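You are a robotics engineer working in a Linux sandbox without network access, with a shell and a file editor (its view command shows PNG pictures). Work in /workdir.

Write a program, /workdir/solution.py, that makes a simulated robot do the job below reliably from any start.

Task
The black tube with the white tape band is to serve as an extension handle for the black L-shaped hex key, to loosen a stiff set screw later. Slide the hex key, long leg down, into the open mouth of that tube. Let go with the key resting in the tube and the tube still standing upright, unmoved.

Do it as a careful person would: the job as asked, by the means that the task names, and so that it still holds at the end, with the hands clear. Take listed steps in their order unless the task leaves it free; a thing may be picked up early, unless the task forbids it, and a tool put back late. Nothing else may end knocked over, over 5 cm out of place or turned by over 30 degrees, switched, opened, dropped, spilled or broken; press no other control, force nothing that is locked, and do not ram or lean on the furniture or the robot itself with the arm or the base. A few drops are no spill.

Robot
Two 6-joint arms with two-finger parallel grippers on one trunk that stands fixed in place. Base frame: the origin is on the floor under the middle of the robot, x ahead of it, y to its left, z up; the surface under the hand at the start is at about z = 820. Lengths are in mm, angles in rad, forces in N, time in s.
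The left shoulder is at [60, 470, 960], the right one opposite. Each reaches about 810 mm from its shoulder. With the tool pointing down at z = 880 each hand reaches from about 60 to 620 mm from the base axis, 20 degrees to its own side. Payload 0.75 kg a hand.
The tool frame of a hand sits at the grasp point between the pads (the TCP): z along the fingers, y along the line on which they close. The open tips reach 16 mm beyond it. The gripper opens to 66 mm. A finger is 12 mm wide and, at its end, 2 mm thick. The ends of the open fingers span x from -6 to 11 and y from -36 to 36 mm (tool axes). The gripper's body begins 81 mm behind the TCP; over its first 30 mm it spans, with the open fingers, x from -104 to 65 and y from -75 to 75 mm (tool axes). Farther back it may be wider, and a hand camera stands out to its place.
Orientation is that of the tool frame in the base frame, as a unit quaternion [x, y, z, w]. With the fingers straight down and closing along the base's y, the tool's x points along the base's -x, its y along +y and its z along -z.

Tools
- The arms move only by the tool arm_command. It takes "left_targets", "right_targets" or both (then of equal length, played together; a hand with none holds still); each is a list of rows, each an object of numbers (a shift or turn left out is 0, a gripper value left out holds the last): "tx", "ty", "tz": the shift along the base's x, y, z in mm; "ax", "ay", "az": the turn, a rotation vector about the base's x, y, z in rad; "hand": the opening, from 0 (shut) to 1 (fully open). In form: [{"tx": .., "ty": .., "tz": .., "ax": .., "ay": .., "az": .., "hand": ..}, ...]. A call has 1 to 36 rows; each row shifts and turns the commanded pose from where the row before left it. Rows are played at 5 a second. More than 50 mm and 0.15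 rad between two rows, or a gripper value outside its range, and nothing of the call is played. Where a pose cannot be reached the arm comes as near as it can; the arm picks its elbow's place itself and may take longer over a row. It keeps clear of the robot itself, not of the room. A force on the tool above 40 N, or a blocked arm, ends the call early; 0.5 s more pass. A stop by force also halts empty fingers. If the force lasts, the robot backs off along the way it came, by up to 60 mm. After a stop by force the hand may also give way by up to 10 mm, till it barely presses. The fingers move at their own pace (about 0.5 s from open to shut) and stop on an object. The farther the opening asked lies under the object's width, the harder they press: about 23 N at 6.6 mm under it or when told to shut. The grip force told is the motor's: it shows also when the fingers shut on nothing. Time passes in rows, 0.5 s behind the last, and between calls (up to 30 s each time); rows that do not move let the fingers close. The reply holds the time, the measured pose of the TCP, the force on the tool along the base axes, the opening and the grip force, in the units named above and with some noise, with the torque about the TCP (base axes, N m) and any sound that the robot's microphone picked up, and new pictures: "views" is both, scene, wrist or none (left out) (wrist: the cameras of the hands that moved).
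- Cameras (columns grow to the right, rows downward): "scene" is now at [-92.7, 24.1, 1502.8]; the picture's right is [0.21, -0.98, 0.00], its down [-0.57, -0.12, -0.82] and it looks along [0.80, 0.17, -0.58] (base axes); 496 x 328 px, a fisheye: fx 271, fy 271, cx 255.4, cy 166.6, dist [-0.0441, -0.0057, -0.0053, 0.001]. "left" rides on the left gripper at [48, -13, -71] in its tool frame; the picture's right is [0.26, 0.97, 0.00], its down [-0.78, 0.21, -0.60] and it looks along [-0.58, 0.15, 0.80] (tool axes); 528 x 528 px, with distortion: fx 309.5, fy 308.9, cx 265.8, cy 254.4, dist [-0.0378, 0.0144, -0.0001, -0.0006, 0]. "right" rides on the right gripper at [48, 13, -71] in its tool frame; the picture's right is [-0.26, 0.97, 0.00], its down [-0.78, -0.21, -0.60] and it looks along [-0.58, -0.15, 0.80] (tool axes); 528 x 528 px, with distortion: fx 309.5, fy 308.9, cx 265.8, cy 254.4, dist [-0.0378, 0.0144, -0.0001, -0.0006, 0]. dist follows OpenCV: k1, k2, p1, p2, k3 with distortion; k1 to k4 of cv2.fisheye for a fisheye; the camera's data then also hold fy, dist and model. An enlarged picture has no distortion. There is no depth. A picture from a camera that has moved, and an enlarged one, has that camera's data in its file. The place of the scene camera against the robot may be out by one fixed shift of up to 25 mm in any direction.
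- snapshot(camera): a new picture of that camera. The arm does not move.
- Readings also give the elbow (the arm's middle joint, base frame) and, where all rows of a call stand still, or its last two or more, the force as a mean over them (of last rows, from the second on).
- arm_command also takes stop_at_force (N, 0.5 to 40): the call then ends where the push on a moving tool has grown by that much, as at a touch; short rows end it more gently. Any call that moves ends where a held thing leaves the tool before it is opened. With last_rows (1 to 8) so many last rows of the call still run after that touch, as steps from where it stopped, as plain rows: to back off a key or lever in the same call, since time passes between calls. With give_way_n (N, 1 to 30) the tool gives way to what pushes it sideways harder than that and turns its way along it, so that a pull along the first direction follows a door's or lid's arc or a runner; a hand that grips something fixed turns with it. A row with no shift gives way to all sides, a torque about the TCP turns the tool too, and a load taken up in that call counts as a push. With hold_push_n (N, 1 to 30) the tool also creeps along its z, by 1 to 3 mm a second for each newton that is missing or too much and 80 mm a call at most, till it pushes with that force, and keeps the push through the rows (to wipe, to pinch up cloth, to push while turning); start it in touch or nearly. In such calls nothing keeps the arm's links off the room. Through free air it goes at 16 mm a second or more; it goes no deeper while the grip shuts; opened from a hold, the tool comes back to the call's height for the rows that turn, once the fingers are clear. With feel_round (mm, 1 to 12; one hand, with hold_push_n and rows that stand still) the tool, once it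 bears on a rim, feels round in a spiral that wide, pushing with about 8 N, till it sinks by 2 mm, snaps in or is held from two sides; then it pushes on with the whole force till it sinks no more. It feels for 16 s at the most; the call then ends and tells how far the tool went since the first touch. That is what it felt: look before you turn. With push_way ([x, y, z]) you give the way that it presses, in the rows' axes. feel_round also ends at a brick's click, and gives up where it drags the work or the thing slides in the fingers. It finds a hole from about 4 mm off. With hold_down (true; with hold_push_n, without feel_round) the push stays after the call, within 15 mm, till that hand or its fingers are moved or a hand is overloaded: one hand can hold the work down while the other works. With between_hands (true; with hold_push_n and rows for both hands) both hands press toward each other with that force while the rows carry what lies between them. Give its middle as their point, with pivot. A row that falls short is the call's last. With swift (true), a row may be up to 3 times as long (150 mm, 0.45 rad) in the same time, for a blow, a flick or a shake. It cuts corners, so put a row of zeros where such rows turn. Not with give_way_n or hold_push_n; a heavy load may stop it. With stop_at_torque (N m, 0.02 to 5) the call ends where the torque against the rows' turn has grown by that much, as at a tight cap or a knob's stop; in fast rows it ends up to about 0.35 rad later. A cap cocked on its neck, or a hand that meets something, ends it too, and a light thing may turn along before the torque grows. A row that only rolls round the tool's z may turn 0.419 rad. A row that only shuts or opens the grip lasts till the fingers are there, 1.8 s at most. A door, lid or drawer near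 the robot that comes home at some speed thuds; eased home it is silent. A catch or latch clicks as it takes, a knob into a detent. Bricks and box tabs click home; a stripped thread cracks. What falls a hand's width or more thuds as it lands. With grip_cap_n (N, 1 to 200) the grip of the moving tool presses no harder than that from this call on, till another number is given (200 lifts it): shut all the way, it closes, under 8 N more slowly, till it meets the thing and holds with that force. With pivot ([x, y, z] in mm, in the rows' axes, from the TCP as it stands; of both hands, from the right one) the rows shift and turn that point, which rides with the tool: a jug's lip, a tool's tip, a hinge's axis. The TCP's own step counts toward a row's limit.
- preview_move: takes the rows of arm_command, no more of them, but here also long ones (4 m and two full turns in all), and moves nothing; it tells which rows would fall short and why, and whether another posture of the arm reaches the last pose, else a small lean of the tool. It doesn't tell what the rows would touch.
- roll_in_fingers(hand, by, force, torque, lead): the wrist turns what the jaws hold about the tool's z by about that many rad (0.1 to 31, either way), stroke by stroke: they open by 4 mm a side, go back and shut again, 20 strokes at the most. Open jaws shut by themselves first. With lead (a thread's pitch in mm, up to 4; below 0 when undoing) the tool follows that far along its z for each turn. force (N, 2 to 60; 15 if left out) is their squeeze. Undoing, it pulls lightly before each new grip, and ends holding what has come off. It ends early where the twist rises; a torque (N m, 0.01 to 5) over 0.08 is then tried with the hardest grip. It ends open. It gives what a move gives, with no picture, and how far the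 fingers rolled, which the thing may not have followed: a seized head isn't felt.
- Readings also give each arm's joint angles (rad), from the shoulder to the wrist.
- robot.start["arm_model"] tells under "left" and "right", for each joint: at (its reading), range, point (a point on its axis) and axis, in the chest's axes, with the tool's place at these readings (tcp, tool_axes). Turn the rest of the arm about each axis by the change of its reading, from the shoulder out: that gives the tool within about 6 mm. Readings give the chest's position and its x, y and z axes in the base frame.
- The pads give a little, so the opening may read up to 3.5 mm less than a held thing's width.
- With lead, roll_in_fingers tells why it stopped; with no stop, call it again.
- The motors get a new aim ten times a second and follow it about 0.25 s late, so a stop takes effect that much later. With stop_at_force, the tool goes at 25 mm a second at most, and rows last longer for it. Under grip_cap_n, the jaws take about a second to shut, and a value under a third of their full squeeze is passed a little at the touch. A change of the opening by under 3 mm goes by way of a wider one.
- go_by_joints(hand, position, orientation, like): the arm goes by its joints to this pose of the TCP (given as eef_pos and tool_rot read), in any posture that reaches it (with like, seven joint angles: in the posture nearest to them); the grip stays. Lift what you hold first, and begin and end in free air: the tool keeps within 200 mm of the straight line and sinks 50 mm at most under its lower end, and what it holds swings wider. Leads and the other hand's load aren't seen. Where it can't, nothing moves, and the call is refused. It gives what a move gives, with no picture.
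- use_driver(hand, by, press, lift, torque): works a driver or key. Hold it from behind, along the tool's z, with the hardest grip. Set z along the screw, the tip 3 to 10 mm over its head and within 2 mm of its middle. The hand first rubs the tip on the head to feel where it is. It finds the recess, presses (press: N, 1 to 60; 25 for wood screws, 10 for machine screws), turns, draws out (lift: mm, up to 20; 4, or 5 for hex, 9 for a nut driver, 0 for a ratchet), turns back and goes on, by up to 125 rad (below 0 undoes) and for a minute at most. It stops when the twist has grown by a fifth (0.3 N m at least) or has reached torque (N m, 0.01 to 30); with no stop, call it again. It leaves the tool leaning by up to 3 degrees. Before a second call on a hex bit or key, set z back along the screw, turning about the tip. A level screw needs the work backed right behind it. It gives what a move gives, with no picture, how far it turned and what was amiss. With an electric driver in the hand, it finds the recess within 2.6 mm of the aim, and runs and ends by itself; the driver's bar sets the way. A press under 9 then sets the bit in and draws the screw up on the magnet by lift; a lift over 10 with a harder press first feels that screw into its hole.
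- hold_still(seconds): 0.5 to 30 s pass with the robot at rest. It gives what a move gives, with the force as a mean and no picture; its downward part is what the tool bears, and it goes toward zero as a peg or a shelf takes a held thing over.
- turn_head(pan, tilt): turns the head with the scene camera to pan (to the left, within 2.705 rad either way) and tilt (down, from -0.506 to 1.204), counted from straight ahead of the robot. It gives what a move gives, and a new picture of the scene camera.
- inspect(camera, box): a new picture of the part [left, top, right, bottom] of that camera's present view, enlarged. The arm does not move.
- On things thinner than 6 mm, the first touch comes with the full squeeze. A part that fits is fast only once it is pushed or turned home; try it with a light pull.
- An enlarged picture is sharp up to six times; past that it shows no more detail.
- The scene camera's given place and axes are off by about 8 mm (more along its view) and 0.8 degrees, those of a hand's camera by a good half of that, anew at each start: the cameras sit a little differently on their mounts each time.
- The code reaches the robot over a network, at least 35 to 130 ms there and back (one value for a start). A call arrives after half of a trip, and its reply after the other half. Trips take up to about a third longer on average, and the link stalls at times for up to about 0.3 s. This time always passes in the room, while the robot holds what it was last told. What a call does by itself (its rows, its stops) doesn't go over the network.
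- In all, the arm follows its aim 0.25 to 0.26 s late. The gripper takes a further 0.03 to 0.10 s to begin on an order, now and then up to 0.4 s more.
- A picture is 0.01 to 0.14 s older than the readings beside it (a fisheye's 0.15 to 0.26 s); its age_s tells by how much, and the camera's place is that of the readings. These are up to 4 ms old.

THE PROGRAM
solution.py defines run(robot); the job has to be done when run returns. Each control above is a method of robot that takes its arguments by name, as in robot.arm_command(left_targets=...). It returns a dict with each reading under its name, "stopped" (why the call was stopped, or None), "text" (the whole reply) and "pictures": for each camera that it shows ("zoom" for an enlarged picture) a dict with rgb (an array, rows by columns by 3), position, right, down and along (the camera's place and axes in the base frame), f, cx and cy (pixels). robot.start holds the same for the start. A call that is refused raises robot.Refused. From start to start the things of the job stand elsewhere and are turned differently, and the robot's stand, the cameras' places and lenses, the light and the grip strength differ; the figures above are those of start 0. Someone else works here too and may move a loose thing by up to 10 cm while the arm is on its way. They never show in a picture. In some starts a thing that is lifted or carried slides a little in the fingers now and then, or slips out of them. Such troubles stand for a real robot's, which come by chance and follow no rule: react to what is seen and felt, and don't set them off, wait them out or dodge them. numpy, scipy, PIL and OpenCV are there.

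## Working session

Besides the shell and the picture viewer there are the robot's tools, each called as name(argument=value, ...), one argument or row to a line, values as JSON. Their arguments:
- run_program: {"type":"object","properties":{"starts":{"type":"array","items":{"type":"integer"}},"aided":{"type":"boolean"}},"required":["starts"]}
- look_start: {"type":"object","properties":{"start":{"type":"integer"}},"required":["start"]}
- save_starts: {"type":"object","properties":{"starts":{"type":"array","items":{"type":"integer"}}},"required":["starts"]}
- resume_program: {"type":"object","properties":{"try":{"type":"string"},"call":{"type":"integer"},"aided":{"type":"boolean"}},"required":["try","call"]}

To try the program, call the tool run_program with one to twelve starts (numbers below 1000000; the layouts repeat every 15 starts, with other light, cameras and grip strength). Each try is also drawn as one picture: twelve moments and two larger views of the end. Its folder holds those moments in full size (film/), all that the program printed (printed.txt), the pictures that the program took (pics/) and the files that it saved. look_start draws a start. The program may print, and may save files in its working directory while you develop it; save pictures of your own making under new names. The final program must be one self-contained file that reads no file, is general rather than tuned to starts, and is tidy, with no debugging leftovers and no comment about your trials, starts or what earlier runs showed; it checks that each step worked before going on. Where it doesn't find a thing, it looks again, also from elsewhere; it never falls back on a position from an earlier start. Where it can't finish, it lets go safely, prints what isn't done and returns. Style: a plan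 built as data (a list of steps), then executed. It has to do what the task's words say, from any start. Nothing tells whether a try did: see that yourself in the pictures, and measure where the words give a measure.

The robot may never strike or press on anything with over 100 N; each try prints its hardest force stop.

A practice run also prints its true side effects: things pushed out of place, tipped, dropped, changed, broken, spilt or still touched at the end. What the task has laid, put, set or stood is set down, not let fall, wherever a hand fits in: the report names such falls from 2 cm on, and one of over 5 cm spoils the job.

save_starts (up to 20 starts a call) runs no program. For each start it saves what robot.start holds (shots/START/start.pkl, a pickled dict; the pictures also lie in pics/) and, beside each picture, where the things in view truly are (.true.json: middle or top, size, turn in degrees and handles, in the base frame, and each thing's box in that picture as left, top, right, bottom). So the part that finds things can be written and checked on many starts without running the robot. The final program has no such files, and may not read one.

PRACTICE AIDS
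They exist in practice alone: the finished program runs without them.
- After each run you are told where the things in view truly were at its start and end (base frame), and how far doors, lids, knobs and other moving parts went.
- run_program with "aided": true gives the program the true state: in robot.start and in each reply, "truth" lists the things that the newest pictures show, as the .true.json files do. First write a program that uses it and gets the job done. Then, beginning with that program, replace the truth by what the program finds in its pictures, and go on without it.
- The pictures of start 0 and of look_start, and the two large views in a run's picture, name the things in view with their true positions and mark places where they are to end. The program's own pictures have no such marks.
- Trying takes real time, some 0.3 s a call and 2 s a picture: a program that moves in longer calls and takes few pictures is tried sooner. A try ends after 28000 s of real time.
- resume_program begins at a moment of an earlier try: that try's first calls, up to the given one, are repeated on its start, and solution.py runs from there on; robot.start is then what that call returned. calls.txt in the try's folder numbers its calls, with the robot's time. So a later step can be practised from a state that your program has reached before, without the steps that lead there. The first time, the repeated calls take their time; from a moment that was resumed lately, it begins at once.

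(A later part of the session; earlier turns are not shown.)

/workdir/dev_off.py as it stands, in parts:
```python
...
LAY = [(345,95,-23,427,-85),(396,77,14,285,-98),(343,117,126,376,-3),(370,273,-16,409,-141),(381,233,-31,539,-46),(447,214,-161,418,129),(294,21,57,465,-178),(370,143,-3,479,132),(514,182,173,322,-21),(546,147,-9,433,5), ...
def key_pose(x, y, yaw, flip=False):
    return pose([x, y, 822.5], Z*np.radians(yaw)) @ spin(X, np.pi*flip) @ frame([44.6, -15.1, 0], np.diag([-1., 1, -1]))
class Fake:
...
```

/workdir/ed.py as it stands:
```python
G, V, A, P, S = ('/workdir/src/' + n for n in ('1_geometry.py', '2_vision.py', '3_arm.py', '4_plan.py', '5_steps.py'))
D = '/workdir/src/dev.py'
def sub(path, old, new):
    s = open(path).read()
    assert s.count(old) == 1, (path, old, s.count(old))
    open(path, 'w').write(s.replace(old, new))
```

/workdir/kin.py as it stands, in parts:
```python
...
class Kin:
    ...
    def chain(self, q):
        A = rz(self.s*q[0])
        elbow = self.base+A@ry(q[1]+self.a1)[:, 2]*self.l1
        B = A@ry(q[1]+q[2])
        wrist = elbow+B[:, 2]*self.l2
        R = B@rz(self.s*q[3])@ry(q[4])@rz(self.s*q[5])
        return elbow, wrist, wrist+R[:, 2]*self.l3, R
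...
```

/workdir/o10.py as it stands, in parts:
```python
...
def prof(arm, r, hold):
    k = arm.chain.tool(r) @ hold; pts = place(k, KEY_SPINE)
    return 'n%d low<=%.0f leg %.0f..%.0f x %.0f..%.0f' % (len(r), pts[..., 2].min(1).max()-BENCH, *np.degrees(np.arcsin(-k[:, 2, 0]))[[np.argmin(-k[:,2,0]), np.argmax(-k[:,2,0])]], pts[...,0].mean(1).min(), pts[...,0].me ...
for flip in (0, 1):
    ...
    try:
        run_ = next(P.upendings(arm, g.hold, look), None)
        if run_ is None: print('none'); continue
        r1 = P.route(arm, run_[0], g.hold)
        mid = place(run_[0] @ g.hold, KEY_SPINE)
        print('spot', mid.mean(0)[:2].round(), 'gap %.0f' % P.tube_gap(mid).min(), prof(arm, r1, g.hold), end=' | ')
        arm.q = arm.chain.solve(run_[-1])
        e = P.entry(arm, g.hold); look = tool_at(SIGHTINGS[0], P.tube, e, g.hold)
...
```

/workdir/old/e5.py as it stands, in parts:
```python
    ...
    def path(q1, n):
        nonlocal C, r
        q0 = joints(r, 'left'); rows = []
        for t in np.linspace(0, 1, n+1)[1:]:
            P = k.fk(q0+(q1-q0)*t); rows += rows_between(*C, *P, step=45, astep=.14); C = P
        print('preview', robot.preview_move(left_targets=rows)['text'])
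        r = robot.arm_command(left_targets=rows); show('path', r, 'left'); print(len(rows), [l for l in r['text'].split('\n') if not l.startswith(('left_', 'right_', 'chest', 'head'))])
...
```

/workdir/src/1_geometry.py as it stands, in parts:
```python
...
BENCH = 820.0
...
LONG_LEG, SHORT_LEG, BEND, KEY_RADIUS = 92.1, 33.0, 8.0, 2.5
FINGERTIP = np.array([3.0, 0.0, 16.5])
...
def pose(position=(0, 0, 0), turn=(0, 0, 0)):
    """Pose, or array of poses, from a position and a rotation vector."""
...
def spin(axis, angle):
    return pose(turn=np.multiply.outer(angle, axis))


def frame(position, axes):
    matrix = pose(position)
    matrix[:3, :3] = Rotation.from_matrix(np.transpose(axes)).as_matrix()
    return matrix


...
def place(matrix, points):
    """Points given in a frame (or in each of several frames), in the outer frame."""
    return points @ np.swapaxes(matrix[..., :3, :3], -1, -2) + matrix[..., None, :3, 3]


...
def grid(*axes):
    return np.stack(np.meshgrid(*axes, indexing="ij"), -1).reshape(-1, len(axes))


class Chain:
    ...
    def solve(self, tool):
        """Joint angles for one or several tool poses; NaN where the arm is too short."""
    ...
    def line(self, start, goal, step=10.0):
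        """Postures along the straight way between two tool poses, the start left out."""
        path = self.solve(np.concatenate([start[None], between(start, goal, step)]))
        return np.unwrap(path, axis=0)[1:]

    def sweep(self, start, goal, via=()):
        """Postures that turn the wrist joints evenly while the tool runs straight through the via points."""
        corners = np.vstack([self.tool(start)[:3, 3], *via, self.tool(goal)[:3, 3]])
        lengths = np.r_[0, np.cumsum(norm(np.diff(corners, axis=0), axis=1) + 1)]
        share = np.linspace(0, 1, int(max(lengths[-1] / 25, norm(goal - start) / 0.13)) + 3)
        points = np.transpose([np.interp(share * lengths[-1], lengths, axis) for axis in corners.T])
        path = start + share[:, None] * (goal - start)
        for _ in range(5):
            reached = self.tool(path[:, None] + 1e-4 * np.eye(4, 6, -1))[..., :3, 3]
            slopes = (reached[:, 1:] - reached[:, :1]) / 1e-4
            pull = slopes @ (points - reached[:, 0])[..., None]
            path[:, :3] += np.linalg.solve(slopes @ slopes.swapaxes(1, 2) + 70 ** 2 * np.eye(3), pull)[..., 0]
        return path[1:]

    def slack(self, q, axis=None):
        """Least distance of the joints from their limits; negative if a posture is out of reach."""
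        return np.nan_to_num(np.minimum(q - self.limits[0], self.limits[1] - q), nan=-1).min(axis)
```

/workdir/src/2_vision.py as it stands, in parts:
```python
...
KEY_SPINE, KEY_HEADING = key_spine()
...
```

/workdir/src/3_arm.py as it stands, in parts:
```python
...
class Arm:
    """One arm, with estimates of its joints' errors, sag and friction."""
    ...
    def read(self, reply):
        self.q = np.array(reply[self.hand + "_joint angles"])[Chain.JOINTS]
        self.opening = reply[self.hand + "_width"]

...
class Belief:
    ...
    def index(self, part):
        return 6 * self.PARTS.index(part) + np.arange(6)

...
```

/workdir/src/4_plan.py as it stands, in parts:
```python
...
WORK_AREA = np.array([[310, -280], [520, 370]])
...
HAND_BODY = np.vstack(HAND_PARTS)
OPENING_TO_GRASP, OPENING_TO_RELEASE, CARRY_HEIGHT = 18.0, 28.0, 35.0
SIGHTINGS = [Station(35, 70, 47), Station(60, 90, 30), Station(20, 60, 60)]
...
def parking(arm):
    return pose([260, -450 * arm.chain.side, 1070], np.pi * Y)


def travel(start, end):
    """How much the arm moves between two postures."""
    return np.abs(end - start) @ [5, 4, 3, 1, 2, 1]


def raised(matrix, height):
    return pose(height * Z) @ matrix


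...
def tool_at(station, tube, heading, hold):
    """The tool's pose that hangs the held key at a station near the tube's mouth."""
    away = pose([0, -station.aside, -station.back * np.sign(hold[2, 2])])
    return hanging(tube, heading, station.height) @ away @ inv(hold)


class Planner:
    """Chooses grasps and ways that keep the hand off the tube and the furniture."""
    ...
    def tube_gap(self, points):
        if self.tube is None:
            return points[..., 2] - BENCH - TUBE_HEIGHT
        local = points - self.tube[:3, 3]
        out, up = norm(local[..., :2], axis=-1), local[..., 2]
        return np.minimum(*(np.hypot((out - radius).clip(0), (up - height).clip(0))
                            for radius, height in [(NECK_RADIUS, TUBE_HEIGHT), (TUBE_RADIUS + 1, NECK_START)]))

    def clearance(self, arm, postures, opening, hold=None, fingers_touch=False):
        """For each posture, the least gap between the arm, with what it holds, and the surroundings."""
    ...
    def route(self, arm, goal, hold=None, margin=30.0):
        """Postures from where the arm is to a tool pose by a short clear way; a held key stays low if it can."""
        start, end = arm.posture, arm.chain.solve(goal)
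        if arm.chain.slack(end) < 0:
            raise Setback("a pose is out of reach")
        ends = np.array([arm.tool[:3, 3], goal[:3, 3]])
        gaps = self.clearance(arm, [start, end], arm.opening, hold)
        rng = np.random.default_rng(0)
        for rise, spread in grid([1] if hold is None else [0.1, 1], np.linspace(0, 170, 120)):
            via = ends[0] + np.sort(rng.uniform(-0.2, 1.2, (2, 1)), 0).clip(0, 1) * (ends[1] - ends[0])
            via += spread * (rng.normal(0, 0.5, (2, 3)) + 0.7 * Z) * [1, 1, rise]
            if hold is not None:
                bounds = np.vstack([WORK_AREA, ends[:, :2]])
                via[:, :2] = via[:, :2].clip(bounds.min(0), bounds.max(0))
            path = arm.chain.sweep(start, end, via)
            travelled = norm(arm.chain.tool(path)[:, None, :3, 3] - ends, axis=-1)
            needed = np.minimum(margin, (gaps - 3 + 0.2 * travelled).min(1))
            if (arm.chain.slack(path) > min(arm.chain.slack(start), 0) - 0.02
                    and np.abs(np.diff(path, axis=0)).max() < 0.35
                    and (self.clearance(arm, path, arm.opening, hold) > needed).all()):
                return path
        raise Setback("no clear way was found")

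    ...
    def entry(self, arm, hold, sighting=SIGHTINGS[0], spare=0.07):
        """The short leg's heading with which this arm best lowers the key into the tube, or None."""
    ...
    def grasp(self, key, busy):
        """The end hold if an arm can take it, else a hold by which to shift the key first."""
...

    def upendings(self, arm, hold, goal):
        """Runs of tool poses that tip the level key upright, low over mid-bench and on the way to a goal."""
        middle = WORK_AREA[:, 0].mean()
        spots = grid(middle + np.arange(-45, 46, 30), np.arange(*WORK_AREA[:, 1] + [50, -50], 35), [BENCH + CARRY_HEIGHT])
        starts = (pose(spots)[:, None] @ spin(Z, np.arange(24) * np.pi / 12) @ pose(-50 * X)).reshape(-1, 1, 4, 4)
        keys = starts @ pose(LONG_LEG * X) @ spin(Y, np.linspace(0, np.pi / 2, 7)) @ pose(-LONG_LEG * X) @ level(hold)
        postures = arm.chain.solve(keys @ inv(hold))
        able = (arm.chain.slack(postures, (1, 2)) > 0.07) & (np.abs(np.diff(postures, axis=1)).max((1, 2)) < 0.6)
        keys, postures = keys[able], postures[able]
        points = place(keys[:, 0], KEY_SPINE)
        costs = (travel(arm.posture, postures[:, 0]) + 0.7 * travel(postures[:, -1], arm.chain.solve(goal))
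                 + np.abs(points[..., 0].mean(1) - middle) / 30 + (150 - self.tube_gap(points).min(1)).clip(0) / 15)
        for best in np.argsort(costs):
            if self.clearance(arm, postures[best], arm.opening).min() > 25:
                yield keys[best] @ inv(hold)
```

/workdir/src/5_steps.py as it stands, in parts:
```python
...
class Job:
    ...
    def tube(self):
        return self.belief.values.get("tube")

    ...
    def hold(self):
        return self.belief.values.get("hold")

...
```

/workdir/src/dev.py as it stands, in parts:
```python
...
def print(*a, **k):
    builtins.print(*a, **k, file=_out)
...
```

```bash
cd /workdir && python - <<'EOF'
from ed import *
s = open(P).read()
i = s.index('    def upendings(')
s = s[:i] + '''    def turning_places(self, arm, hold, goal):
        """Tool poses, best first, that hang the key low over mid-bench and off the tube, on the way to a goal."""
        middle = WORK_AREA[:, 0].mean()
        spots = grid(middle + np.arange(-60, 61, 30), np.arange(*WORK_AREA[:, 1], 30), [BENCH + CARRY_HEIGHT + LONG_LEG])
        keys = (pose(spots)[:, None] @ spin(Z, np.arange(24) * np.pi / 12) @ spin(Y, np.pi / 2)).reshape(-1, 4, 4)
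        postures = arm.chain.solve(keys @ inv(hold))
        costs = (travel(arm.posture, postures) + 1.5 * travel(postures, arm.chain.solve(goal))
                 + np.abs(keys[:, 0, 3] - middle) / 25 + (160 - self.tube_gap(keys[:, :3, 3])).clip(0) / 12)
        for best in np.argsort(costs):
            if arm.chain.slack(postures[best]) > 0.07 and self.clearance(arm, postures[best], arm.opening) > 35:
                yield keys[best] @ inv(hold)
'''
open(P, 'w').write(s)
sub(G, '''    def sweep(self, start, goal, via=()):
        """Postures that turn the wrist joints evenly while the tool runs straight through the via points."""
        corners = np.vstack([self.tool(start)[:3, 3], *via, self.tool(goal)[:3, 3]])
''', '''    def foot(self, q, load):
        """The point under the tool at the height of the lowest point of a load, given in the tool frame."""
        tool = self.tool(q)
        return tool[..., :3, 3] + (tool[..., 2, :3] @ load.T).min(-1, keepdims=True) * Z

    def sweep(self, start, goal, via, load):
        """Postures that turn the wrist joints evenly while the load's foot runs straight through the via points."""
        corners = np.vstack([self.foot(start, load), *via, self.foot(goal, load)])
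''')
sub(G, "reached = self.tool(path[:, None] + 1e-4 * np.eye(4, 6, -1))[..., :3, 3]", "reached = self.foot(path[:, None] + 1e-4 * np.eye(4, 6, -1), load)")
sub(P, '''        ends = np.array([arm.tool[:3, 3], goal[:3, 3]])
''', '''        load = np.zeros((1, 3)) if hold is None else np.vstack([HAND_BODY, FINGERTIP, place(hold, KEY_SPINE)])
        ends = arm.chain.foot(np.array([start, end]), load)
''')
sub(P, "path = arm.chain.sweep(start, end, via)", "path = arm.chain.sweep(start, end, via, load)")
sub(P, "travelled = norm(arm.chain.tool(path)[:, None, :3, 3] - ends, axis=-1)", "travelled = norm(arm.chain.foot(path, load)[:, None] - ends, axis=-1)")
s = open('o10.py').read()
s = s.replace("next(P.upendings(arm, g.hold, look), None)", "next(P.turning_places(arm, g.hold, look), None)").replace("run_[0]", "run_").replace("run_[-1]", "run_")
s = s.replace("np.arcsin(-k[:, 2, 0])", "np.arcsin(-k[:, 2, 0].clip(-1,1))")
open('o10.py', 'w').write(s)
EOF
python o10.py
```

```text
0 left spot [391.  80.] gap 148 n29 low<=47 leg -4..90 x 330..391 | n6 low<=100 leg 90..90 x 389..390 dt 0.3
1 left spot [421.  20.] gap 158 n32 low<=60 leg -8..90 x 392..422 | n8 low<=100 leg 89..90 x 284..403 dt 0.2
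2 left spot [420. 171.] gap 160 n19 low<=38 leg 1..90 x 349..420 | n7 low<=100 leg 88..90 x 356..411 dt 0.1
3 left spot [450.  51.] gap 177 n29 low<=40 leg -0..90 x 380..450 | n8 low<=100 leg 89..90 x 368..440 dt 0.3
4 left spot [390.  51.] gap 144 n30 low<=38 leg 0..90 x 372..390 | n6 low<=100 leg 89..90 x 403..470 dt 0.2
(s)5 left spot [418. 295.] gap 143 n25 low<=38 leg 4..90 x 340..418 | n10 low<=100 leg 85..90 x 361..412 dt 0.2
6 left spot [421. -10.] gap 151 n23 low<=38 leg -13..90 x 321..421 | n7 low<=100 leg 89..90 x 408..419 dt 0.1
(s)7 left spot [418. 295.] gap 153 n27 low<=38 leg -14..90 x 366..418 | n7 low<=100 leg 88..90 x 405..416 dt 0.1
8 left spot [360. 139.] gap 146 n15 low<=40 leg 4..90 x 360..492 | n6 low<=100 leg 90..90 x 321..354 dt 0.3
(s)9 left spot [419. 174.] gap 148 n25 low<=38 leg -5..90 x 419..472 | n8 low<=100 leg 87..90 x 376..413 dt 0.1
10 left spot [420.  21.] gap 162 n36 low<=81 leg -14..90 x 395..420 | n7 low<=100 leg 89..90 x 379..415 dt 0.1
11 left spot [419. 144.] gap 166 n26 low<=38 leg -12..90 x 340..419 | n7 low<=100 leg 89..90 x 421..437 dt 0.1
12 left spot [420.  -9.] gap 163 n26 low<=40 leg -22..90 x 420..483 | n8 low<=100 leg 89..90 x 363..413 dt 0.3
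(s)13 left spot [420. 201.] gap 150 n21 low<=38 leg -8..90 x 420..483 | n7 low<=100 leg 90..90 x 356..411 dt 0.1
14 left spot [420. 201.] gap 155 n27 low<=38 leg 0..90 x 288..420 | n8 low<=100 leg 88..90 x 301..405 dt 0.1
0 left spot [410.  81.] gap 148 n31 low<=111 leg -29..90 x 332..432 | n7 low<=100 leg 88..90 x 419..470 dt 0.3
1 left spot [410.  21.] gap 143 n28 low<=105 leg -26..90 x 392..430 | n6 low<=100 leg 90..90 x 350..400 dt 0.1
2 left spot [410. 171.] gap 160 n16 low<=38 leg 1..90 x 335..410 | n7 low<=100 leg 89..90 x 413..434 dt 0.1
3 left spot [410.  51.] gap 173 n32 low<=108 leg -29..90 x 355..436 | n8 low<=100 leg 88..90 x 415..452 dt 0.2
4 left spot [380.  51.] gap 164 n33 low<=111 leg -33..90 x 353..400 | n9 low<=100 leg 88..90 x 400..555 dt 0.1
(s)5 left spot [410. 261.] gap 113 n14 low<=38 leg 5..90 x 410..460 | n6 low<=100 leg 89..90 x 420..469 dt 0.2
6 left spot [410.  -9.] gap 158 n22 low<=74 leg -11..90 x 297..410 | n8 low<=100 leg 88..90 x 420..490 dt 0.1
(s)7 left spot [350.  -9.] gap 171 n31 low<=256 leg -45..90 x 291..354 | n16 low<=100 leg 85..90 x 337..513 dt 2.7
8 left spot [440. 111.] gap 150 n15 low<=40 leg 4..90 x 423..494 | n6 low<=100 leg 90..90 x 387..431 dt 0.3
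(s)9 left spot [410. 173.] gap 148 n27 low<=252 leg -8..90 x 300..454 | n7 low<=100 leg 88..90 x 421..484 dt 2.1
10 left spot [410.  21.] gap 162 n26 low<=110 leg -19..90 x 335..436 | n7 low<=100 leg 88..90 x 419..470 dt 0.6
11 left spot [350. -99.] gap 153 n22 low<=68 leg -10..90 x 315..364 | n12 low<=102 leg 88..90 x 365..540 dt 0.3
(s)12 left spot [410.  -7.] gap 163 n23 low<=79 leg -11..90 x 405..463 | n9 low<=100 leg 89..90 x 416..454 dt 0.3
13 left no clear way was found
(s)14 left spot [410. 201.] gap 146 n34 low<=101 leg -30..90 x 326..417 | n6 low<=100 leg 90..90 x 377..404 dt 0.1
```

```bash
cd /workdir && python - <<'EOF'
from ed import *
s = open(P).read()
i = s.index('    def turning_places(')
s = s[:i] + '''    def upendings(self, arm, hold, goal):
        """Pairs of tool poses, best first, between which the key tips upright: low, at mid-bench, off the tube."""
        middle, chain = WORK_AREA[:, 0].mean(), arm.chain
        spots = grid(middle + np.arange(-60, 61, 30), np.arange(*WORK_AREA[:, 1], 30), [BENCH + CARRY_HEIGHT])
        keys = (pose(spots)[:, None] @ spin(Z, np.arange(24) * np.pi / 12)).reshape(-1, 4, 4)
        flat = chain.solve(keys @ spin(Y, np.pi * (hold[2, 2] > 0)) @ inv(hold))
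        upright = chain.solve(raised(keys, LONG_LEG) @ spin(Y, np.pi / 2) @ inv(hold))
        flat[:, 5] = np.unwrap([upright[:, 5], flat[:, 5]], axis=0)[1].clip(*chain.limits[:, 5] + [0.1, -0.1])
        costs = (travel(arm.posture, flat) + 0.5 * travel(flat, upright) + 1.5 * travel(upright, chain.solve(goal))
                 + np.abs(keys[:, 0, 3] - middle) / 25 + (150 - self.tube_gap(keys[:, :3, 3])).clip(0) / 12)
        for pair in np.stack([flat, upright], 1)[np.argsort(costs)]:
            if chain.slack(pair) > 0.07 and self.clearance(arm, pair, arm.opening).min() > 30:
                yield chain.tool(pair)
'''
open(P, 'w').write(s)
s = open('o10.py').read()
s = s.replace("turning_places", "upendings").replace("r1 = P.route(arm, run_, g.hold)", "r1 = P.route(arm, run_[0], g.hold)").replace("mid = place(run_ @", "mid = place(run_[0] @")
s = s.replace("        arm.q = arm.chain.solve(run_)\n", "        arm.q = r1[-1]; r2 = P.route(arm, run_[1], g.hold); print(prof(arm, r2, g.hold), end=' | '); arm.q = r2[-1]\n")
s = s.replace("return 'n%d low<=%.0f leg %.0f..%.0f x %.0f..%.0f'", "return 'n%d <%.0f %.0f..%.0f x%.0f-%.0f'")
open('o10.py', 'w').write(s)
EOF
python o10.py
```

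```text
0 left spot [391. 111.] gap 148 n11 <37 -0..0 x355-391 | n23 <38 3..90 x374-398 | n6 <100 90..90 x389-390 dt 0.2
1 left spot [398.  78.] gap 163 n17 <37 -0..0 x385-407 | n19 <38 4..90 x381-405 | n7 <100 89..90 x284-375 dt 0.2
2 left spot [391. 201.] gap 156 n19 <38 -0..1 x345-391 | n21 <40 3..90 x358-391 | n7 <100 90..90 x356-385 dt 0.5
3 left spot [412. 171.] gap 265 n10 <37 -1..-0 x382-412 | n25 <41 2..90 x315-420 | n11 <100 89..90 x368-415 dt 0.8
4 left spot [397. 165.] gap 207 n4 <37 -0..0 x390-397 | n35 <65 0..90 x347-419 | n9 <100 88..90 x424-470 dt 0.7
(s)5 left spot [391. 310.] gap 146 n19 <47 -1..3 x296-402 | n34 <60 0..90 x357-418 | n10 <100 85..90 x361-412 dt 1.0
6 left spot [375. 104.] gap 239 n25 <37 -0..0 x318-387 | n17 <38 5..90 x360-374 | n12 <100 87..90 x363-408 dt 0.1
(s)7 left spot [391. 310.] gap 156 n34 <37 -0..1 x366-416 | n34 <60 0..90 x357-418 | n7 <100 88..90 x405-416 dt 0.5
8 left spot [391. 171.] gap 158 n15 <37 -0..0 x391-495 | n22 <45 3..90 x346-391 | n7 <100 88..90 x321-380 dt 0.6
(s)9 left spot [412. 201.] gap 150 n25 <37 -0..0 x412-476 | n24 <41 2..90 x312-420 | n7 <100 89..90 x376-414 dt 0.7
10 left spot [412. 171.] gap 282 n16 <37 -1..-0 x398-417 | n25 <41 2..90 x315-420 | n12 <100 88..90 x379-417 dt 0.8
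11 left spot [405. 169.] gap 167 n31 <37 -0..1 x340-405 | n30 <45 1..90 x357-420 | n7 <100 89..90 x422-437 dt 0.6
12 left spot [398.  78.] gap 215 n29 <37 -0..0 x398-495 | n19 <38 4..90 x381-405 | n11 <100 88..90 x363-388 dt 0.2
(s)13 left spot [405. 229.] gap 154 n30 <38 -0..0 x405-496 | n28 <51 2..90 x334-420 | n7 <100 89..90 x347-409 dt 1.0
14 left spot [391. 261.] gap 169 n9 <37 -0..0 x295-391 | n20 <40 3..90 x357-391 | n7 <100 89..90 x301-377 dt 0.3
0 left spot [424.  80.] gap 133 n32 <39 -1..1 x334-424 | n17 <38 5..90 x410-423 | n7 <100 88..90 x419-470 dt 0.3
1 left spot [423.  18.] gap 133 n28 <37 -0..0 x391-424 | n17 <38 6..90 x410-422 | n6 <100 90..90 x350-400 dt 0.1
2 left spot [428. 184.] gap 152 n13 <37 0..0 x336-428 | n15 <38 5..90 x410-427 | n7 <100 89..90 x414-434 dt 0.1
3 left spot [428. 152.] gap 256 n34 <37 -0..0 x362-428 | n15 <38 5..90 x410-427 | n11 <100 87..90 x415-452 dt 0.1
4 left spot [424.  80.] gap 144 n36 <37 -0..0 x362-424 | n17 <38 5..90 x410-423 | n8 <100 88..90 x429-555 dt 0.1
(s)5 left spot [454. 274.] gap 106 n6 <37 -0..0 x454-462 | n15 <38 5..90 x440-453 | n6 <100 89..90 x445-469 dt 0.1
6 left spot [427.  57.] gap 209 n21 <37 -0..0 x298-427 | n15 <38 6..90 x403-431 | n11 <100 88..90 x419-490 dt 0.2
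(s)7 left spot [362.  14.] gap 102 n32 <37 -0..0 x319-362 | n18 <40 6..90 x336-359 | n15 <100 85..90 x337-513 dt 0.5
8 left spot [424. 112.] gap 122 n9 <37 -0..0 x424-491 | n16 <38 5..90 x410-423 | n6 <100 90..90 x387-406 dt 0.1
(s)9 left spot [484. 179.] gap 139 n26 <37 -0..2 x423-484 | n15 <38 6..90 x429-480 | n7 <100 89..90 x472-484 dt 0.5
10 left spot [427. 120.] gap 244 n27 <37 -0..0 x403-430 | n15 <38 5..90 x410-427 | n11 <100 87..90 x417-470 dt 0.1
11 left spot [428. 152.] gap 163 n20 <37 -0..0 x318-428 | n15 <38 5..90 x410-427 | n8 <100 87..90 x428-540 dt 0.1
(s)12 left spot [426.  -5.] gap 153 n22 <37 -0..1 x426-466 | n15 <38 6..90 x410-425 | n9 <100 89..90 x416-454 dt 0.1
13 left spot [484. 179.] gap 124 n19 <37 0..1 x469-490 | n15 <38 6..90 x429-480 | n6 <100 90..90 x455-467 dt 0.3
(s)14 left spot [424. 208.] gap 138 n37 <37 -0..0 x329-424 | n16 <38 5..90 x410-424 | n6 <100 90..90 x377-404 dt 0.1
```

```bash
cd /workdir && cat > o11.py <<'EOF'
exec(open('dev_off.py').read())
dbg = lambda *a: None
rb = Fake(0); arms = [Arm(rb, 'left'), Arm(rb, 'right')]
H = np.array([-93, 24, 1503.])
for i in (4, 0):
    x, y, yaw, tx, ty = LAY[i]
    for a in arms: a.q = a.chain.solve(parking(a))
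    P = Planner(arms, pose([tx, ty, BENCH]), H); key = key_pose(x, y, yaw, 0)
    g = P.grasp(key, None); arm = g.arm; tool = key @ inv(g.hold); hold = g.hold
    arm.q = arm.chain.solve(pose(35*Z) @ tool); arm.opening = 4.4
    e = P.entry(arm, g.hold); look = tool_at(SIGHTINGS[0], P.tube, e, g.hold)
    a, b = arm.chain.solve(next(P.upendings(arm, g.hold, look)))
    load = np.vstack([HAND_BODY, FINGERTIP, place(hold, KEY_SPINE)])
    path = arm.chain.sweep(a, b, [], load)
    k = arm.chain.tool(path) @ hold
    print(a, arm.chain.limits)
    print(np.c_[path, arm.chain.foot(path, load), P.clearance(arm, path, 4.4, hold), np.degrees(np.arcsin(-k[:, 2, :2].clip(-1, 1))), place(k, KEY_SPINE)[..., 2].min(1)-BENCH])
    path = arm.chain.line(*arm.chain.tool(np.array([a, b])))
    k = arm.chain.tool(path) @ hold
    print(np.c_[path, arm.chain.foot(path, load), P.clearance(arm, path, 4.4, hold), np.degrees(np.arcsin(-k[:, 2, :2].clip(-1, 1))), place(k, KEY_SPINE)[..., 2].min(1)-BENCH][::2])
EOF
python o11.py
```

```text
[ 0.68  0.56  1.4  -0.    1.18  1.47] [[-3.05 -1.82  0.4  -3.05  0.22 -3.05]
 [ 3.05  1.22  3.11  3.05  1.9   3.05]]
[[  0.65   0.56   1.41   0.08   1.18   1.38 437.34 162.91 852.66  32.23   0.61   4.41  35.  ]
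 [  0.62   0.56   1.41   0.17   1.18   1.3  437.06 163.19 852.81  31.95   1.6    8.76  34.98]
 [  0.59   0.56   1.42   0.25   1.18   1.21 436.78 163.48 852.97  26.57   2.94  13.02  34.95]
 [  0.56   0.56   1.43   0.34   1.18   1.13 436.5  163.76 853.13  21.03   4.6   17.14  34.92]
 [  0.53   0.57   1.45   0.42   1.18   1.05 436.21 164.04 853.29  16.5    6.57  21.1   34.88]
 [  0.5    0.57   1.46   0.5    1.18   0.96 435.93 164.33 853.44  12.97   8.78  24.87  34.27]
 [  0.47   0.57   1.49   0.59   1.18   0.88 435.65 164.61 853.6   10.68  11.36  28.33  33.6 ]
 [  0.44   0.57   1.51   0.67   1.18   0.79 435.36 164.89 853.76   9.51  14.25  31.41  33.76]
 [  0.42   0.57   1.54   0.76   1.18   0.71 435.08 165.17 853.92   9.28  17.29  34.12  33.92]
 [  0.39   0.56   1.57   0.84   1.18   0.62 434.8  165.46 854.07   9.94  20.43  36.42  34.07]
 [  0.37   0.56   1.61   0.93   1.18   0.54 434.52 165.74 854.23  11.43  23.62  38.29  34.23]
 [  0.35   0.56   1.64   1.01   1.18   0.45 434.23 166.02 854.39  13.75  26.85  39.69  34.68]
 [  0.34   0.54   1.68   1.09   1.18   0.37 433.95 166.31 854.54  17.02  30.46  40.29  38.46]
 [  0.32   0.52   1.73   1.18   1.18   0.28 433.66 166.59 854.7   20.87  33.95  40.48  41.68]
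 [  0.31   0.51   1.77   1.26   1.18   0.2  433.38 166.87 854.86  25.28  37.29  40.3   44.36]
 [  0.3    0.5    1.81   1.35   1.18   0.11 433.1  167.16 855.02  30.25  40.46  39.79  46.52]
 [  0.29   0.49   1.86   1.43   1.18   0.03 432.82 167.44 855.17  35.17  43.44  39.02  48.17]
 [  0.29   0.48   1.9    1.51   1.18  -0.05 432.53 167.72 855.33  35.33  46.23  38.02  49.29]
 [  0.29   0.47   1.95   1.6    1.18  -0.14 432.25 168.   855.49  35.49  48.83  36.85  49.86]
 [  0.29   0.46   1.99   1.68   1.18  -0.22 431.97 168.29 855.64  35.64  51.27  35.53  49.87]
 [  0.29   0.46   2.03   1.77   1.18  -0.31 431.68 168.57 855.8   35.8   53.56  34.09  49.26]
 [  0.3    0.45   2.07   1.85   1.18  -0.39 431.4  168.85 855.96  35.96  55.74  32.53  48.02]
 [  0.31   0.44   2.11   1.93   1.17  -0.48 431.12 169.14 856.12  36.12  57.85  30.89  46.09]
 [  0.33   0.43   2.15   2.02   1.17  -0.56 430.84 169.42 856.27  36.27  60.22  28.87  45.85]
 [  0.34   0.42   2.19   2.1    1.17  -0.65 430.55 169.7  856.43  36.43  62.64  26.72  45.46]
 [  0.36   0.41   2.22   2.19   1.17  -0.73 430.27 169.98 856.59  36.59  65.07  24.48  44.63]
 [  0.38   0.41   2.25   2.27   1.17  -0.82 429.99 170.27 856.74  36.74  67.53  22.15  43.37]
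 [  0.4    0.4    2.28   2.36   1.17  -0.9  429.71 170.55 856.9   36.9   70.04  19.72  41.7 ]
 [  0.43   0.39   2.3    2.44   1.17  -0.99 429.42 170.83 857.06  36.8   72.61  17.2   39.66]
 [  0.45   0.39   2.32   2.52   1.17  -1.07 429.14 171.11 857.21  34.37  75.25  14.6   37.27]
 [  0.48   0.38   2.34   2.61   1.17  -1.15 428.86 171.4  857.37  34.44  78.15  11.75  37.37]
 [  0.51   0.37   2.36   2.69   1.17  -1.24 428.58 171.68 857.53  34.56  81.09   8.85  37.53]
 [  0.54   0.36   2.37   2.78   1.17  -1.32 428.29 171.96 857.69  34.7   84.05   5.91  37.69]
 [  0.57   0.35   2.38   2.86   1.17  -1.41 428.01 172.24 857.84  34.85  87.02   2.96  37.84]
 [  0.6    0.34   2.39   2.94   1.17  -1.49 427.73 172.53 858.    35.    90.    -0.    38.  ]]
[[  0.68   0.49   1.51   0.01   1.05   1.46 437.01 163.25 851.22  30.92   5.63  -0.    31.22]
 [  0.67   0.37   1.7    0.05   0.78   1.42 435.77 164.48 844.38  23.51  16.88  -0.    24.38]
 [  0.66   0.27   1.88   0.12   0.51   1.35 434.53 165.72 839.06  17.64  28.12  -0.    19.06]
 [  0.65   0.2    2.03   0.38   0.24   1.09 433.3  166.96 835.82  13.92  39.38  -0.    15.82]
 [  0.63   0.17   2.16   2.08   0.14  -0.61 432.06 168.2  835.17  12.86  50.63   0.    15.17]
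 [  0.62   0.17   2.27   2.76   0.4   -1.29 430.82 169.43 837.52  14.87  61.87  -0.    17.52]
 [  0.61   0.21   2.35   2.88   0.71  -1.42 429.58 170.67 843.13  20.26  73.13   0.    23.13]
 [  0.61   0.29   2.39   2.93   1.02  -1.48 428.35 171.91 852.18  29.19  84.37   0.    32.18]]
[0.83 0.71 1.14 0.   1.3  0.83] [[-3.05 -1.82  0.4  -3.05  0.22 -3.05]
 [ 3.05  1.22  3.11  3.05  1.9   3.05]]
[[  0.8    0.7    1.14   0.08   1.3    0.75 417.    80.61 852.74  32.57   3.32   3.25  32.74]
 [  0.77   0.69   1.15   0.17   1.3    0.67 417.    81.22 852.98  32.61   7.1    5.97  32.98]
 [  0.74   0.68   1.17   0.25   1.3    0.6  417.    81.83 853.22  32.64  11.12   8.3   33.22]
 [  0.71   0.67   1.18   0.34   1.3    0.52 417.    82.44 853.46  32.66  15.34  10.22  33.46]
 [  0.68   0.66   1.2    0.42   1.3    0.44 417.    83.04 853.7   32.68  19.72  11.72  33.7 ]
 [  0.65   0.65   1.22   0.51   1.3    0.37 417.    83.65 853.94  32.7   24.23  12.79  33.94]
 [  0.62   0.64   1.24   0.59   1.3    0.29 417.    84.26 854.17  32.73  28.84  13.46  34.17]
 [  0.59   0.64   1.27   0.67   1.29   0.21 417.    84.87 854.41  32.76  33.5   13.74  34.41]
 [  0.57   0.63   1.3    0.76   1.29   0.13 417.    85.48 854.65  32.8   38.2   13.68  34.65]
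 [  0.54   0.62   1.33   0.84   1.29   0.06 417.    86.09 854.89  32.85  42.89  13.3   34.89]
 [  0.52   0.62   1.37   0.93   1.29  -0.02 417.    86.7  855.13  32.92  47.55  12.68  35.13]
 [  0.5    0.61   1.4    1.01   1.29  -0.1  417.    87.31 855.37  33.    52.15  11.86  35.37]
 [  0.49   0.61   1.44   1.1    1.29  -0.18 417.    87.91 855.61  33.1   56.64  10.89  35.61]
 [  0.47   0.6    1.49   1.18   1.29  -0.25 417.    88.52 855.85  33.22  61.01   9.83  35.85]
 [  0.46   0.6    1.53   1.26   1.29  -0.33 417.    89.13 856.09  28.61  65.2    8.73  36.09]
 [  0.45   0.6    1.57   1.35   1.29  -0.41 417.    89.74 856.33  24.14  69.2    7.61  36.33]
 [  0.44   0.59   1.62   1.43   1.29  -0.49 417.    90.35 856.57  21.64  72.97   6.5   36.57]
 [  0.44   0.59   1.67   1.52   1.29  -0.56 417.    90.96 856.8   22.31  76.48   5.41  36.8 ]
 [  0.44   0.59   1.72   1.6    1.29  -0.64 417.    91.57 857.04  26.    79.72   4.35  37.04]
 [  0.44   0.58   1.76   1.69   1.29  -0.72 417.    92.17 857.28  30.44  82.67   3.3   37.28]
 [  0.44   0.58   1.81   1.77   1.29  -0.79 417.    92.78 857.52  34.53  85.36   2.24  37.52]
 [  0.45   0.57   1.86   1.85   1.29  -0.87 417.    93.39 857.76  34.76  87.79   1.15  37.76]
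 [  0.46   0.56   1.9    1.94   1.29  -0.95 417.    94.   858.    35.    90.     0.    38.  ]]
[[  0.8    0.65   1.23   0.07   1.19   0.78 417.    80.88 851.22  30.92   5.63  -0.    31.22]
 [  0.75   0.55   1.4    0.26   1.01   0.63 417.    82.63 844.38  23.51  16.88  -0.    24.38]
 [  0.68   0.48   1.54   0.5    0.86   0.4  417.    84.38 839.06  17.64  28.12  -0.    19.06]
 [  0.62   0.43   1.66   0.82   0.79   0.11 417.    86.12 835.82  13.92  39.37   0.    15.82]
 [  0.57   0.42   1.76   1.16   0.79  -0.22 417.    87.87 835.17  12.86  50.63   0.    15.17]
 [  0.52   0.43   1.83   1.46   0.88  -0.52 417.    89.62 837.52  14.87  61.87   0.    17.52]
 [  0.48   0.47   1.88   1.69   1.02  -0.74 417.    91.37 843.13  20.26  73.12   0.    23.13]
 [  0.46   0.53   1.9    1.87   1.2   -0.89 417.    93.12 852.18  29.19  84.38   0.    32.18]]
```

```bash
cd /workdir && sed -i 's/travel(arm.posture, flat) + 0.5 \* travel(flat, upright) + 1.5 \* travel(upright/travel(arm.posture, flat) + 1.5 * travel(flat, upright) + travel(upright/' src/4_plan.py && python o10.py
```

```text
0 left spot [368. 108.] gap 145 n12 <37 -0..0 x351-368 | n20 <38 4..90 x360-368 | n6 <100 89..90 x365-389 dt 0.1
1 left spot [375. 104.] gap 171 n19 <37 -0..0 x367-405 | n17 <38 5..90 x360-374 | n7 <100 89..90 x284-349 dt 0.1
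2 left spot [368. 198.] gap 148 n18 <39 -0..2 x341-370 | n19 <38 3..90 x356-366 | n6 <100 89..90 x356-360 dt 0.4
3 left spot [391. 201.] gap 293 n10 <37 -0..-0 x377-391 | n21 <40 3..90 x358-391 | n12 <100 87..90 x368-389 dt 0.3
4 left spot [412. 201.] gap 225 n7 <37 -0..-0 x390-412 | n24 <41 2..90 x312-420 | n9 <100 87..90 x426-470 dt 0.7
(s)5 left spot [397. 315.] gap 147 n17 <47 -1..2 x301-410 | n29 <38 1..90 x365-419 | n7 <100 88..90 x361-410 dt 0.9
6 left spot [404.  98.] gap 223 n6 <37 0..0 x325-404 | n15 <38 5..90 x401-412 | n34 <100 -10..90 x408-447 dt 0.1
(s)7 left spot [443. 286.] gap 86 n7 <37 -0..0 x370-443 | n27 <38 5..90 x416-441 | n43 <100 2..90 x405-456 dt 0.1
8 left spot [391. 171.] gap 158 n15 <37 -0..0 x391-495 | n22 <45 3..90 x346-391 | n7 <100 88..90 x321-380 dt 0.6
(s)9 left spot [412. 201.] gap 150 n25 <37 -0..0 x412-476 | n24 <41 2..90 x312-420 | n7 <100 89..90 x376-414 dt 0.7
10 left spot [391. 201.] gap 311 n18 <37 -0..-0 x379-415 | n21 <40 3..90 x358-391 | n12 <100 86..90 x379-390 dt 0.3
11 left spot [410. 189.] gap 174 n6 <37 0..0 x344-410 | n16 <38 5..90 x405-412 | n35 <100 -1..90 x415-455 dt 0.1
12 left spot [408.  11.] gap 142 n5 <37 0..0 x408-468 | n15 <38 6..90 x406-414 | n36 <100 -18..90 x363-427 dt 0.1
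(s)13 left spot [391. 231.] gap 149 n26 <37 -0..0 x391-482 | n21 <40 3..90 x358-391 | n6 <100 89..90 x356-385 dt 0.3
14 left spot [391. 261.] gap 169 n9 <37 -0..0 x295-391 | n20 <40 3..90 x357-391 | n7 <100 89..90 x301-377 dt 0.3
0 left spot [424.  80.] gap 133 n32 <39 -1..1 x334-424 | n17 <38 5..90 x410-423 | n7 <100 88..90 x419-470 dt 0.3
1 left spot [426.  26.] gap 141 n28 <37 -0..0 x392-427 | n15 <38 6..90 x410-426 | n6 <100 90..90 x350-400 dt 0.1
2 left spot [428. 184.] gap 152 n13 <37 0..0 x336-428 | n15 <38 5..90 x410-427 | n7 <100 89..90 x414-434 dt 0.1
3 left spot [428. 184.] gap 287 n34 <37 -0..0 x363-428 | n15 <38 5..90 x410-427 | n12 <100 86..90 x414-452 dt 0.1
4 left spot [428. 152.] gap 203 n35 <37 -0..0 x363-428 | n15 <38 5..90 x410-427 | n11 <100 87..90 x425-555 dt 0.1
(s)5 left spot [454. 274.] gap 106 n6 <37 -0..0 x454-462 | n15 <38 5..90 x440-453 | n6 <100 89..90 x445-469 dt 0.1
6 left spot [427.  57.] gap 209 n21 <37 -0..0 x298-427 | n15 <38 6..90 x403-431 | n11 <100 88..90 x419-490 dt 0.1
(s)7 left spot [362.  14.] gap 102 n32 <37 -0..0 x319-362 | n18 <40 6..90 x336-359 | n15 <100 85..90 x337-513 dt 0.5
8 left spot [454. 114.] gap 142 n9 <37 -0..0 x454-495 | n16 <38 5..90 x440-454 | n6 <100 90..90 x387-431 dt 0.1
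(s)9 left spot [484. 179.] gap 139 n26 <37 -0..2 x423-484 | n15 <38 6..90 x429-480 | n7 <100 89..90 x472-484 dt 0.5
10 left spot [397. 235.] gap 347 n2 <36 -0..-0 x397-403 | n16 <38 4..90 x397-419 | n32 <109 -2..90 x417-478 dt 0.1
11 left spot [428. 152.] gap 163 n20 <37 -0..0 x318-428 | n15 <38 5..90 x410-427 | n8 <100 87..90 x428-540 dt 0.1
(s)12 left spot [426.  -5.] gap 153 n22 <37 -0..1 x426-466 | n15 <38 6..90 x410-425 | n9 <100 89..90 x416-454 dt 0.1
13 left spot [484. 179.] gap 124 n19 <37 0..1 x469-490 | n15 <38 6..90 x429-480 | n6 <100 90..90 x455-467 dt 0.3
(s)14 left spot [424. 208.] gap 138 n37 <37 -0..0 x329-424 | n16 <38 5..90 x410-424 | n6 <100 90..90 x377-404 dt 0.1
```

```bash
cd /workdir && python - <<'EOF'
from ed import *
sub(P, '''        costs = (travel(arm.posture, flat) + 1.5 * travel(flat, upright) + travel(upright, chain.solve(goal))
                 + np.abs(keys[:, 0, 3] - middle) / 25 + (150 - self.tube_gap(keys[:, :3, 3])).clip(0) / 12)
        for pair in np.stack([flat, upright], 1)[np.argsort(costs)]:
            if chain.slack(pair) > 0.07 and self.clearance(arm, pair, arm.opening).min() > 30:
                yield chain.tool(pair)
''', '''        costs = (travel(arm.posture, flat) + 1.5 * travel(flat, upright) + travel(upright, end)
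                 + np.abs(keys[:, 0, 3] - middle) / 25 + (150 - self.tube_gap(keys[:, :3, 3])).clip(0) / 12)
        for pair in np.stack([flat, upright], 1)[np.argsort(costs)]:
            if (chain.slack(pair) > 0.07 and np.abs(pair[1] - end).max() < 1.4
                    and self.clearance(arm, pair, arm.opening).min() > 30):
                yield chain.tool(pair)
''')
sub(P, "middle, chain = WORK_AREA[:, 0].mean(), arm.chain", "middle, chain, end = WORK_AREA[:, 0].mean(), arm.chain, arm.chain.solve(goal)")
EOF
python o10.py
```

```text
0 left spot [368. 108.] gap 145 n12 <37 -0..0 x351-368 | n20 <38 4..90 x360-368 | n6 <100 89..90 x365-389 dt 0.1
1 left spot [375. 104.] gap 171 n19 <37 -0..0 x367-405 | n17 <38 5..90 x360-374 | n7 <100 89..90 x284-349 dt 0.1
2 left spot [368. 198.] gap 148 n18 <39 -0..2 x341-370 | n19 <38 3..90 x356-366 | n6 <100 89..90 x356-360 dt 0.4
3 left spot [391. 201.] gap 293 n10 <37 -0..-0 x377-391 | n21 <40 3..90 x358-391 | n12 <100 87..90 x368-389 dt 0.3
4 left spot [412. 201.] gap 225 n7 <37 -0..-0 x390-412 | n24 <41 2..90 x312-420 | n9 <100 87..90 x426-470 dt 0.7
(s)5 left spot [397. 315.] gap 147 n17 <47 -1..2 x301-410 | n29 <38 1..90 x365-419 | n7 <100 88..90 x361-410 dt 1.2
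6 left spot [375. 104.] gap 239 n25 <37 -0..0 x318-387 | n17 <38 5..90 x360-374 | n12 <100 87..90 x363-408 dt 0.1
(s)7 left spot [391. 310.] gap 156 n34 <37 -0..1 x366-416 | n34 <60 0..90 x357-418 | n7 <100 88..90 x405-416 dt 0.5
8 left spot [391. 171.] gap 158 n15 <37 -0..0 x391-495 | n22 <45 3..90 x346-391 | n7 <100 88..90 x321-380 dt 0.6
(s)9 left spot [412. 201.] gap 150 n25 <37 -0..0 x412-476 | n24 <41 2..90 x312-420 | n7 <100 89..90 x376-414 dt 0.7
10 left spot [391. 201.] gap 311 n18 <37 -0..-0 x379-415 | n21 <40 3..90 x358-391 | n12 <100 86..90 x379-390 dt 0.3
11 left spot [391. 201.] gap 193 n26 <37 -0..0 x340-400 | n21 <40 3..90 x358-391 | n10 <100 87..90 x395-437 dt 0.3
12 left spot [398.  78.] gap 215 n29 <37 -0..0 x398-495 | n19 <38 4..90 x381-405 | n11 <100 88..90 x363-388 dt 0.2
(s)13 left spot [391. 231.] gap 149 n26 <37 -0..0 x391-482 | n21 <40 3..90 x358-391 | n6 <100 89..90 x356-385 dt 0.3
14 left spot [391. 261.] gap 169 n9 <37 -0..0 x295-391 | n20 <40 3..90 x357-391 | n7 <100 89..90 x301-377 dt 0.3
0 left spot [424.  80.] gap 133 n32 <39 -1..1 x334-424 | n17 <38 5..90 x410-423 | n7 <100 88..90 x419-470 dt 0.3
1 left spot [426.  26.] gap 141 n28 <37 -0..0 x392-427 | n15 <38 6..90 x410-426 | n6 <100 90..90 x350-400 dt 0.1
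2 left spot [428. 184.] gap 152 n13 <37 0..0 x336-428 | n15 <38 5..90 x410-427 | n7 <100 89..90 x414-434 dt 0.1
3 left spot [428. 184.] gap 287 n34 <37 -0..0 x363-428 | n15 <38 5..90 x410-427 | n12 <100 86..90 x414-452 dt 0.1
4 left spot [428. 152.] gap 203 n35 <37 -0..0 x363-428 | n15 <38 5..90 x410-427 | n11 <100 87..90 x425-555 dt 0.1
(s)5 left spot [454. 274.] gap 106 n6 <37 -0..0 x454-462 | n15 <38 5..90 x440-453 | n6 <100 89..90 x445-469 dt 0.1
6 left spot [427.  57.] gap 209 n21 <37 -0..0 x298-427 | n15 <38 6..90 x403-431 | n11 <100 88..90 x419-490 dt 0.2
(s)7 left spot [362.  14.] gap 102 n32 <37 -0..0 x319-362 | n18 <40 6..90 x336-359 | n15 <100 85..90 x337-513 dt 0.5
8 left spot [454. 114.] gap 142 n9 <37 -0..0 x454-495 | n16 <38 5..90 x440-454 | n6 <100 90..90 x387-431 dt 0.1
(s)9 left spot [484. 179.] gap 139 n26 <37 -0..2 x423-484 | n15 <38 6..90 x429-480 | n7 <100 89..90 x472-484 dt 0.5
10 left spot [428. 152.] gap 275 n27 <37 -0..0 x403-431 | n15 <38 5..90 x410-427 | n12 <100 86..90 x416-470 dt 0.1
11 left spot [428. 152.] gap 163 n20 <37 -0..0 x318-428 | n15 <38 5..90 x410-427 | n8 <100 87..90 x428-540 dt 0.1
(s)12 left spot [426.  -5.] gap 153 n22 <37 -0..1 x426-466 | n15 <38 6..90 x410-425 | n9 <100 89..90 x416-454 dt 0.1
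13 left spot [484. 179.] gap 124 n19 <37 0..1 x469-490 | n15 <38 6..90 x429-480 | n6 <100 90..90 x455-467 dt 0.4
(s)14 left spot [424. 208.] gap 138 n37 <37 -0..0 x329-424 | n16 <38 5..90 x410-424 | n6 <100 90..90 x377-404 dt 0.1
```

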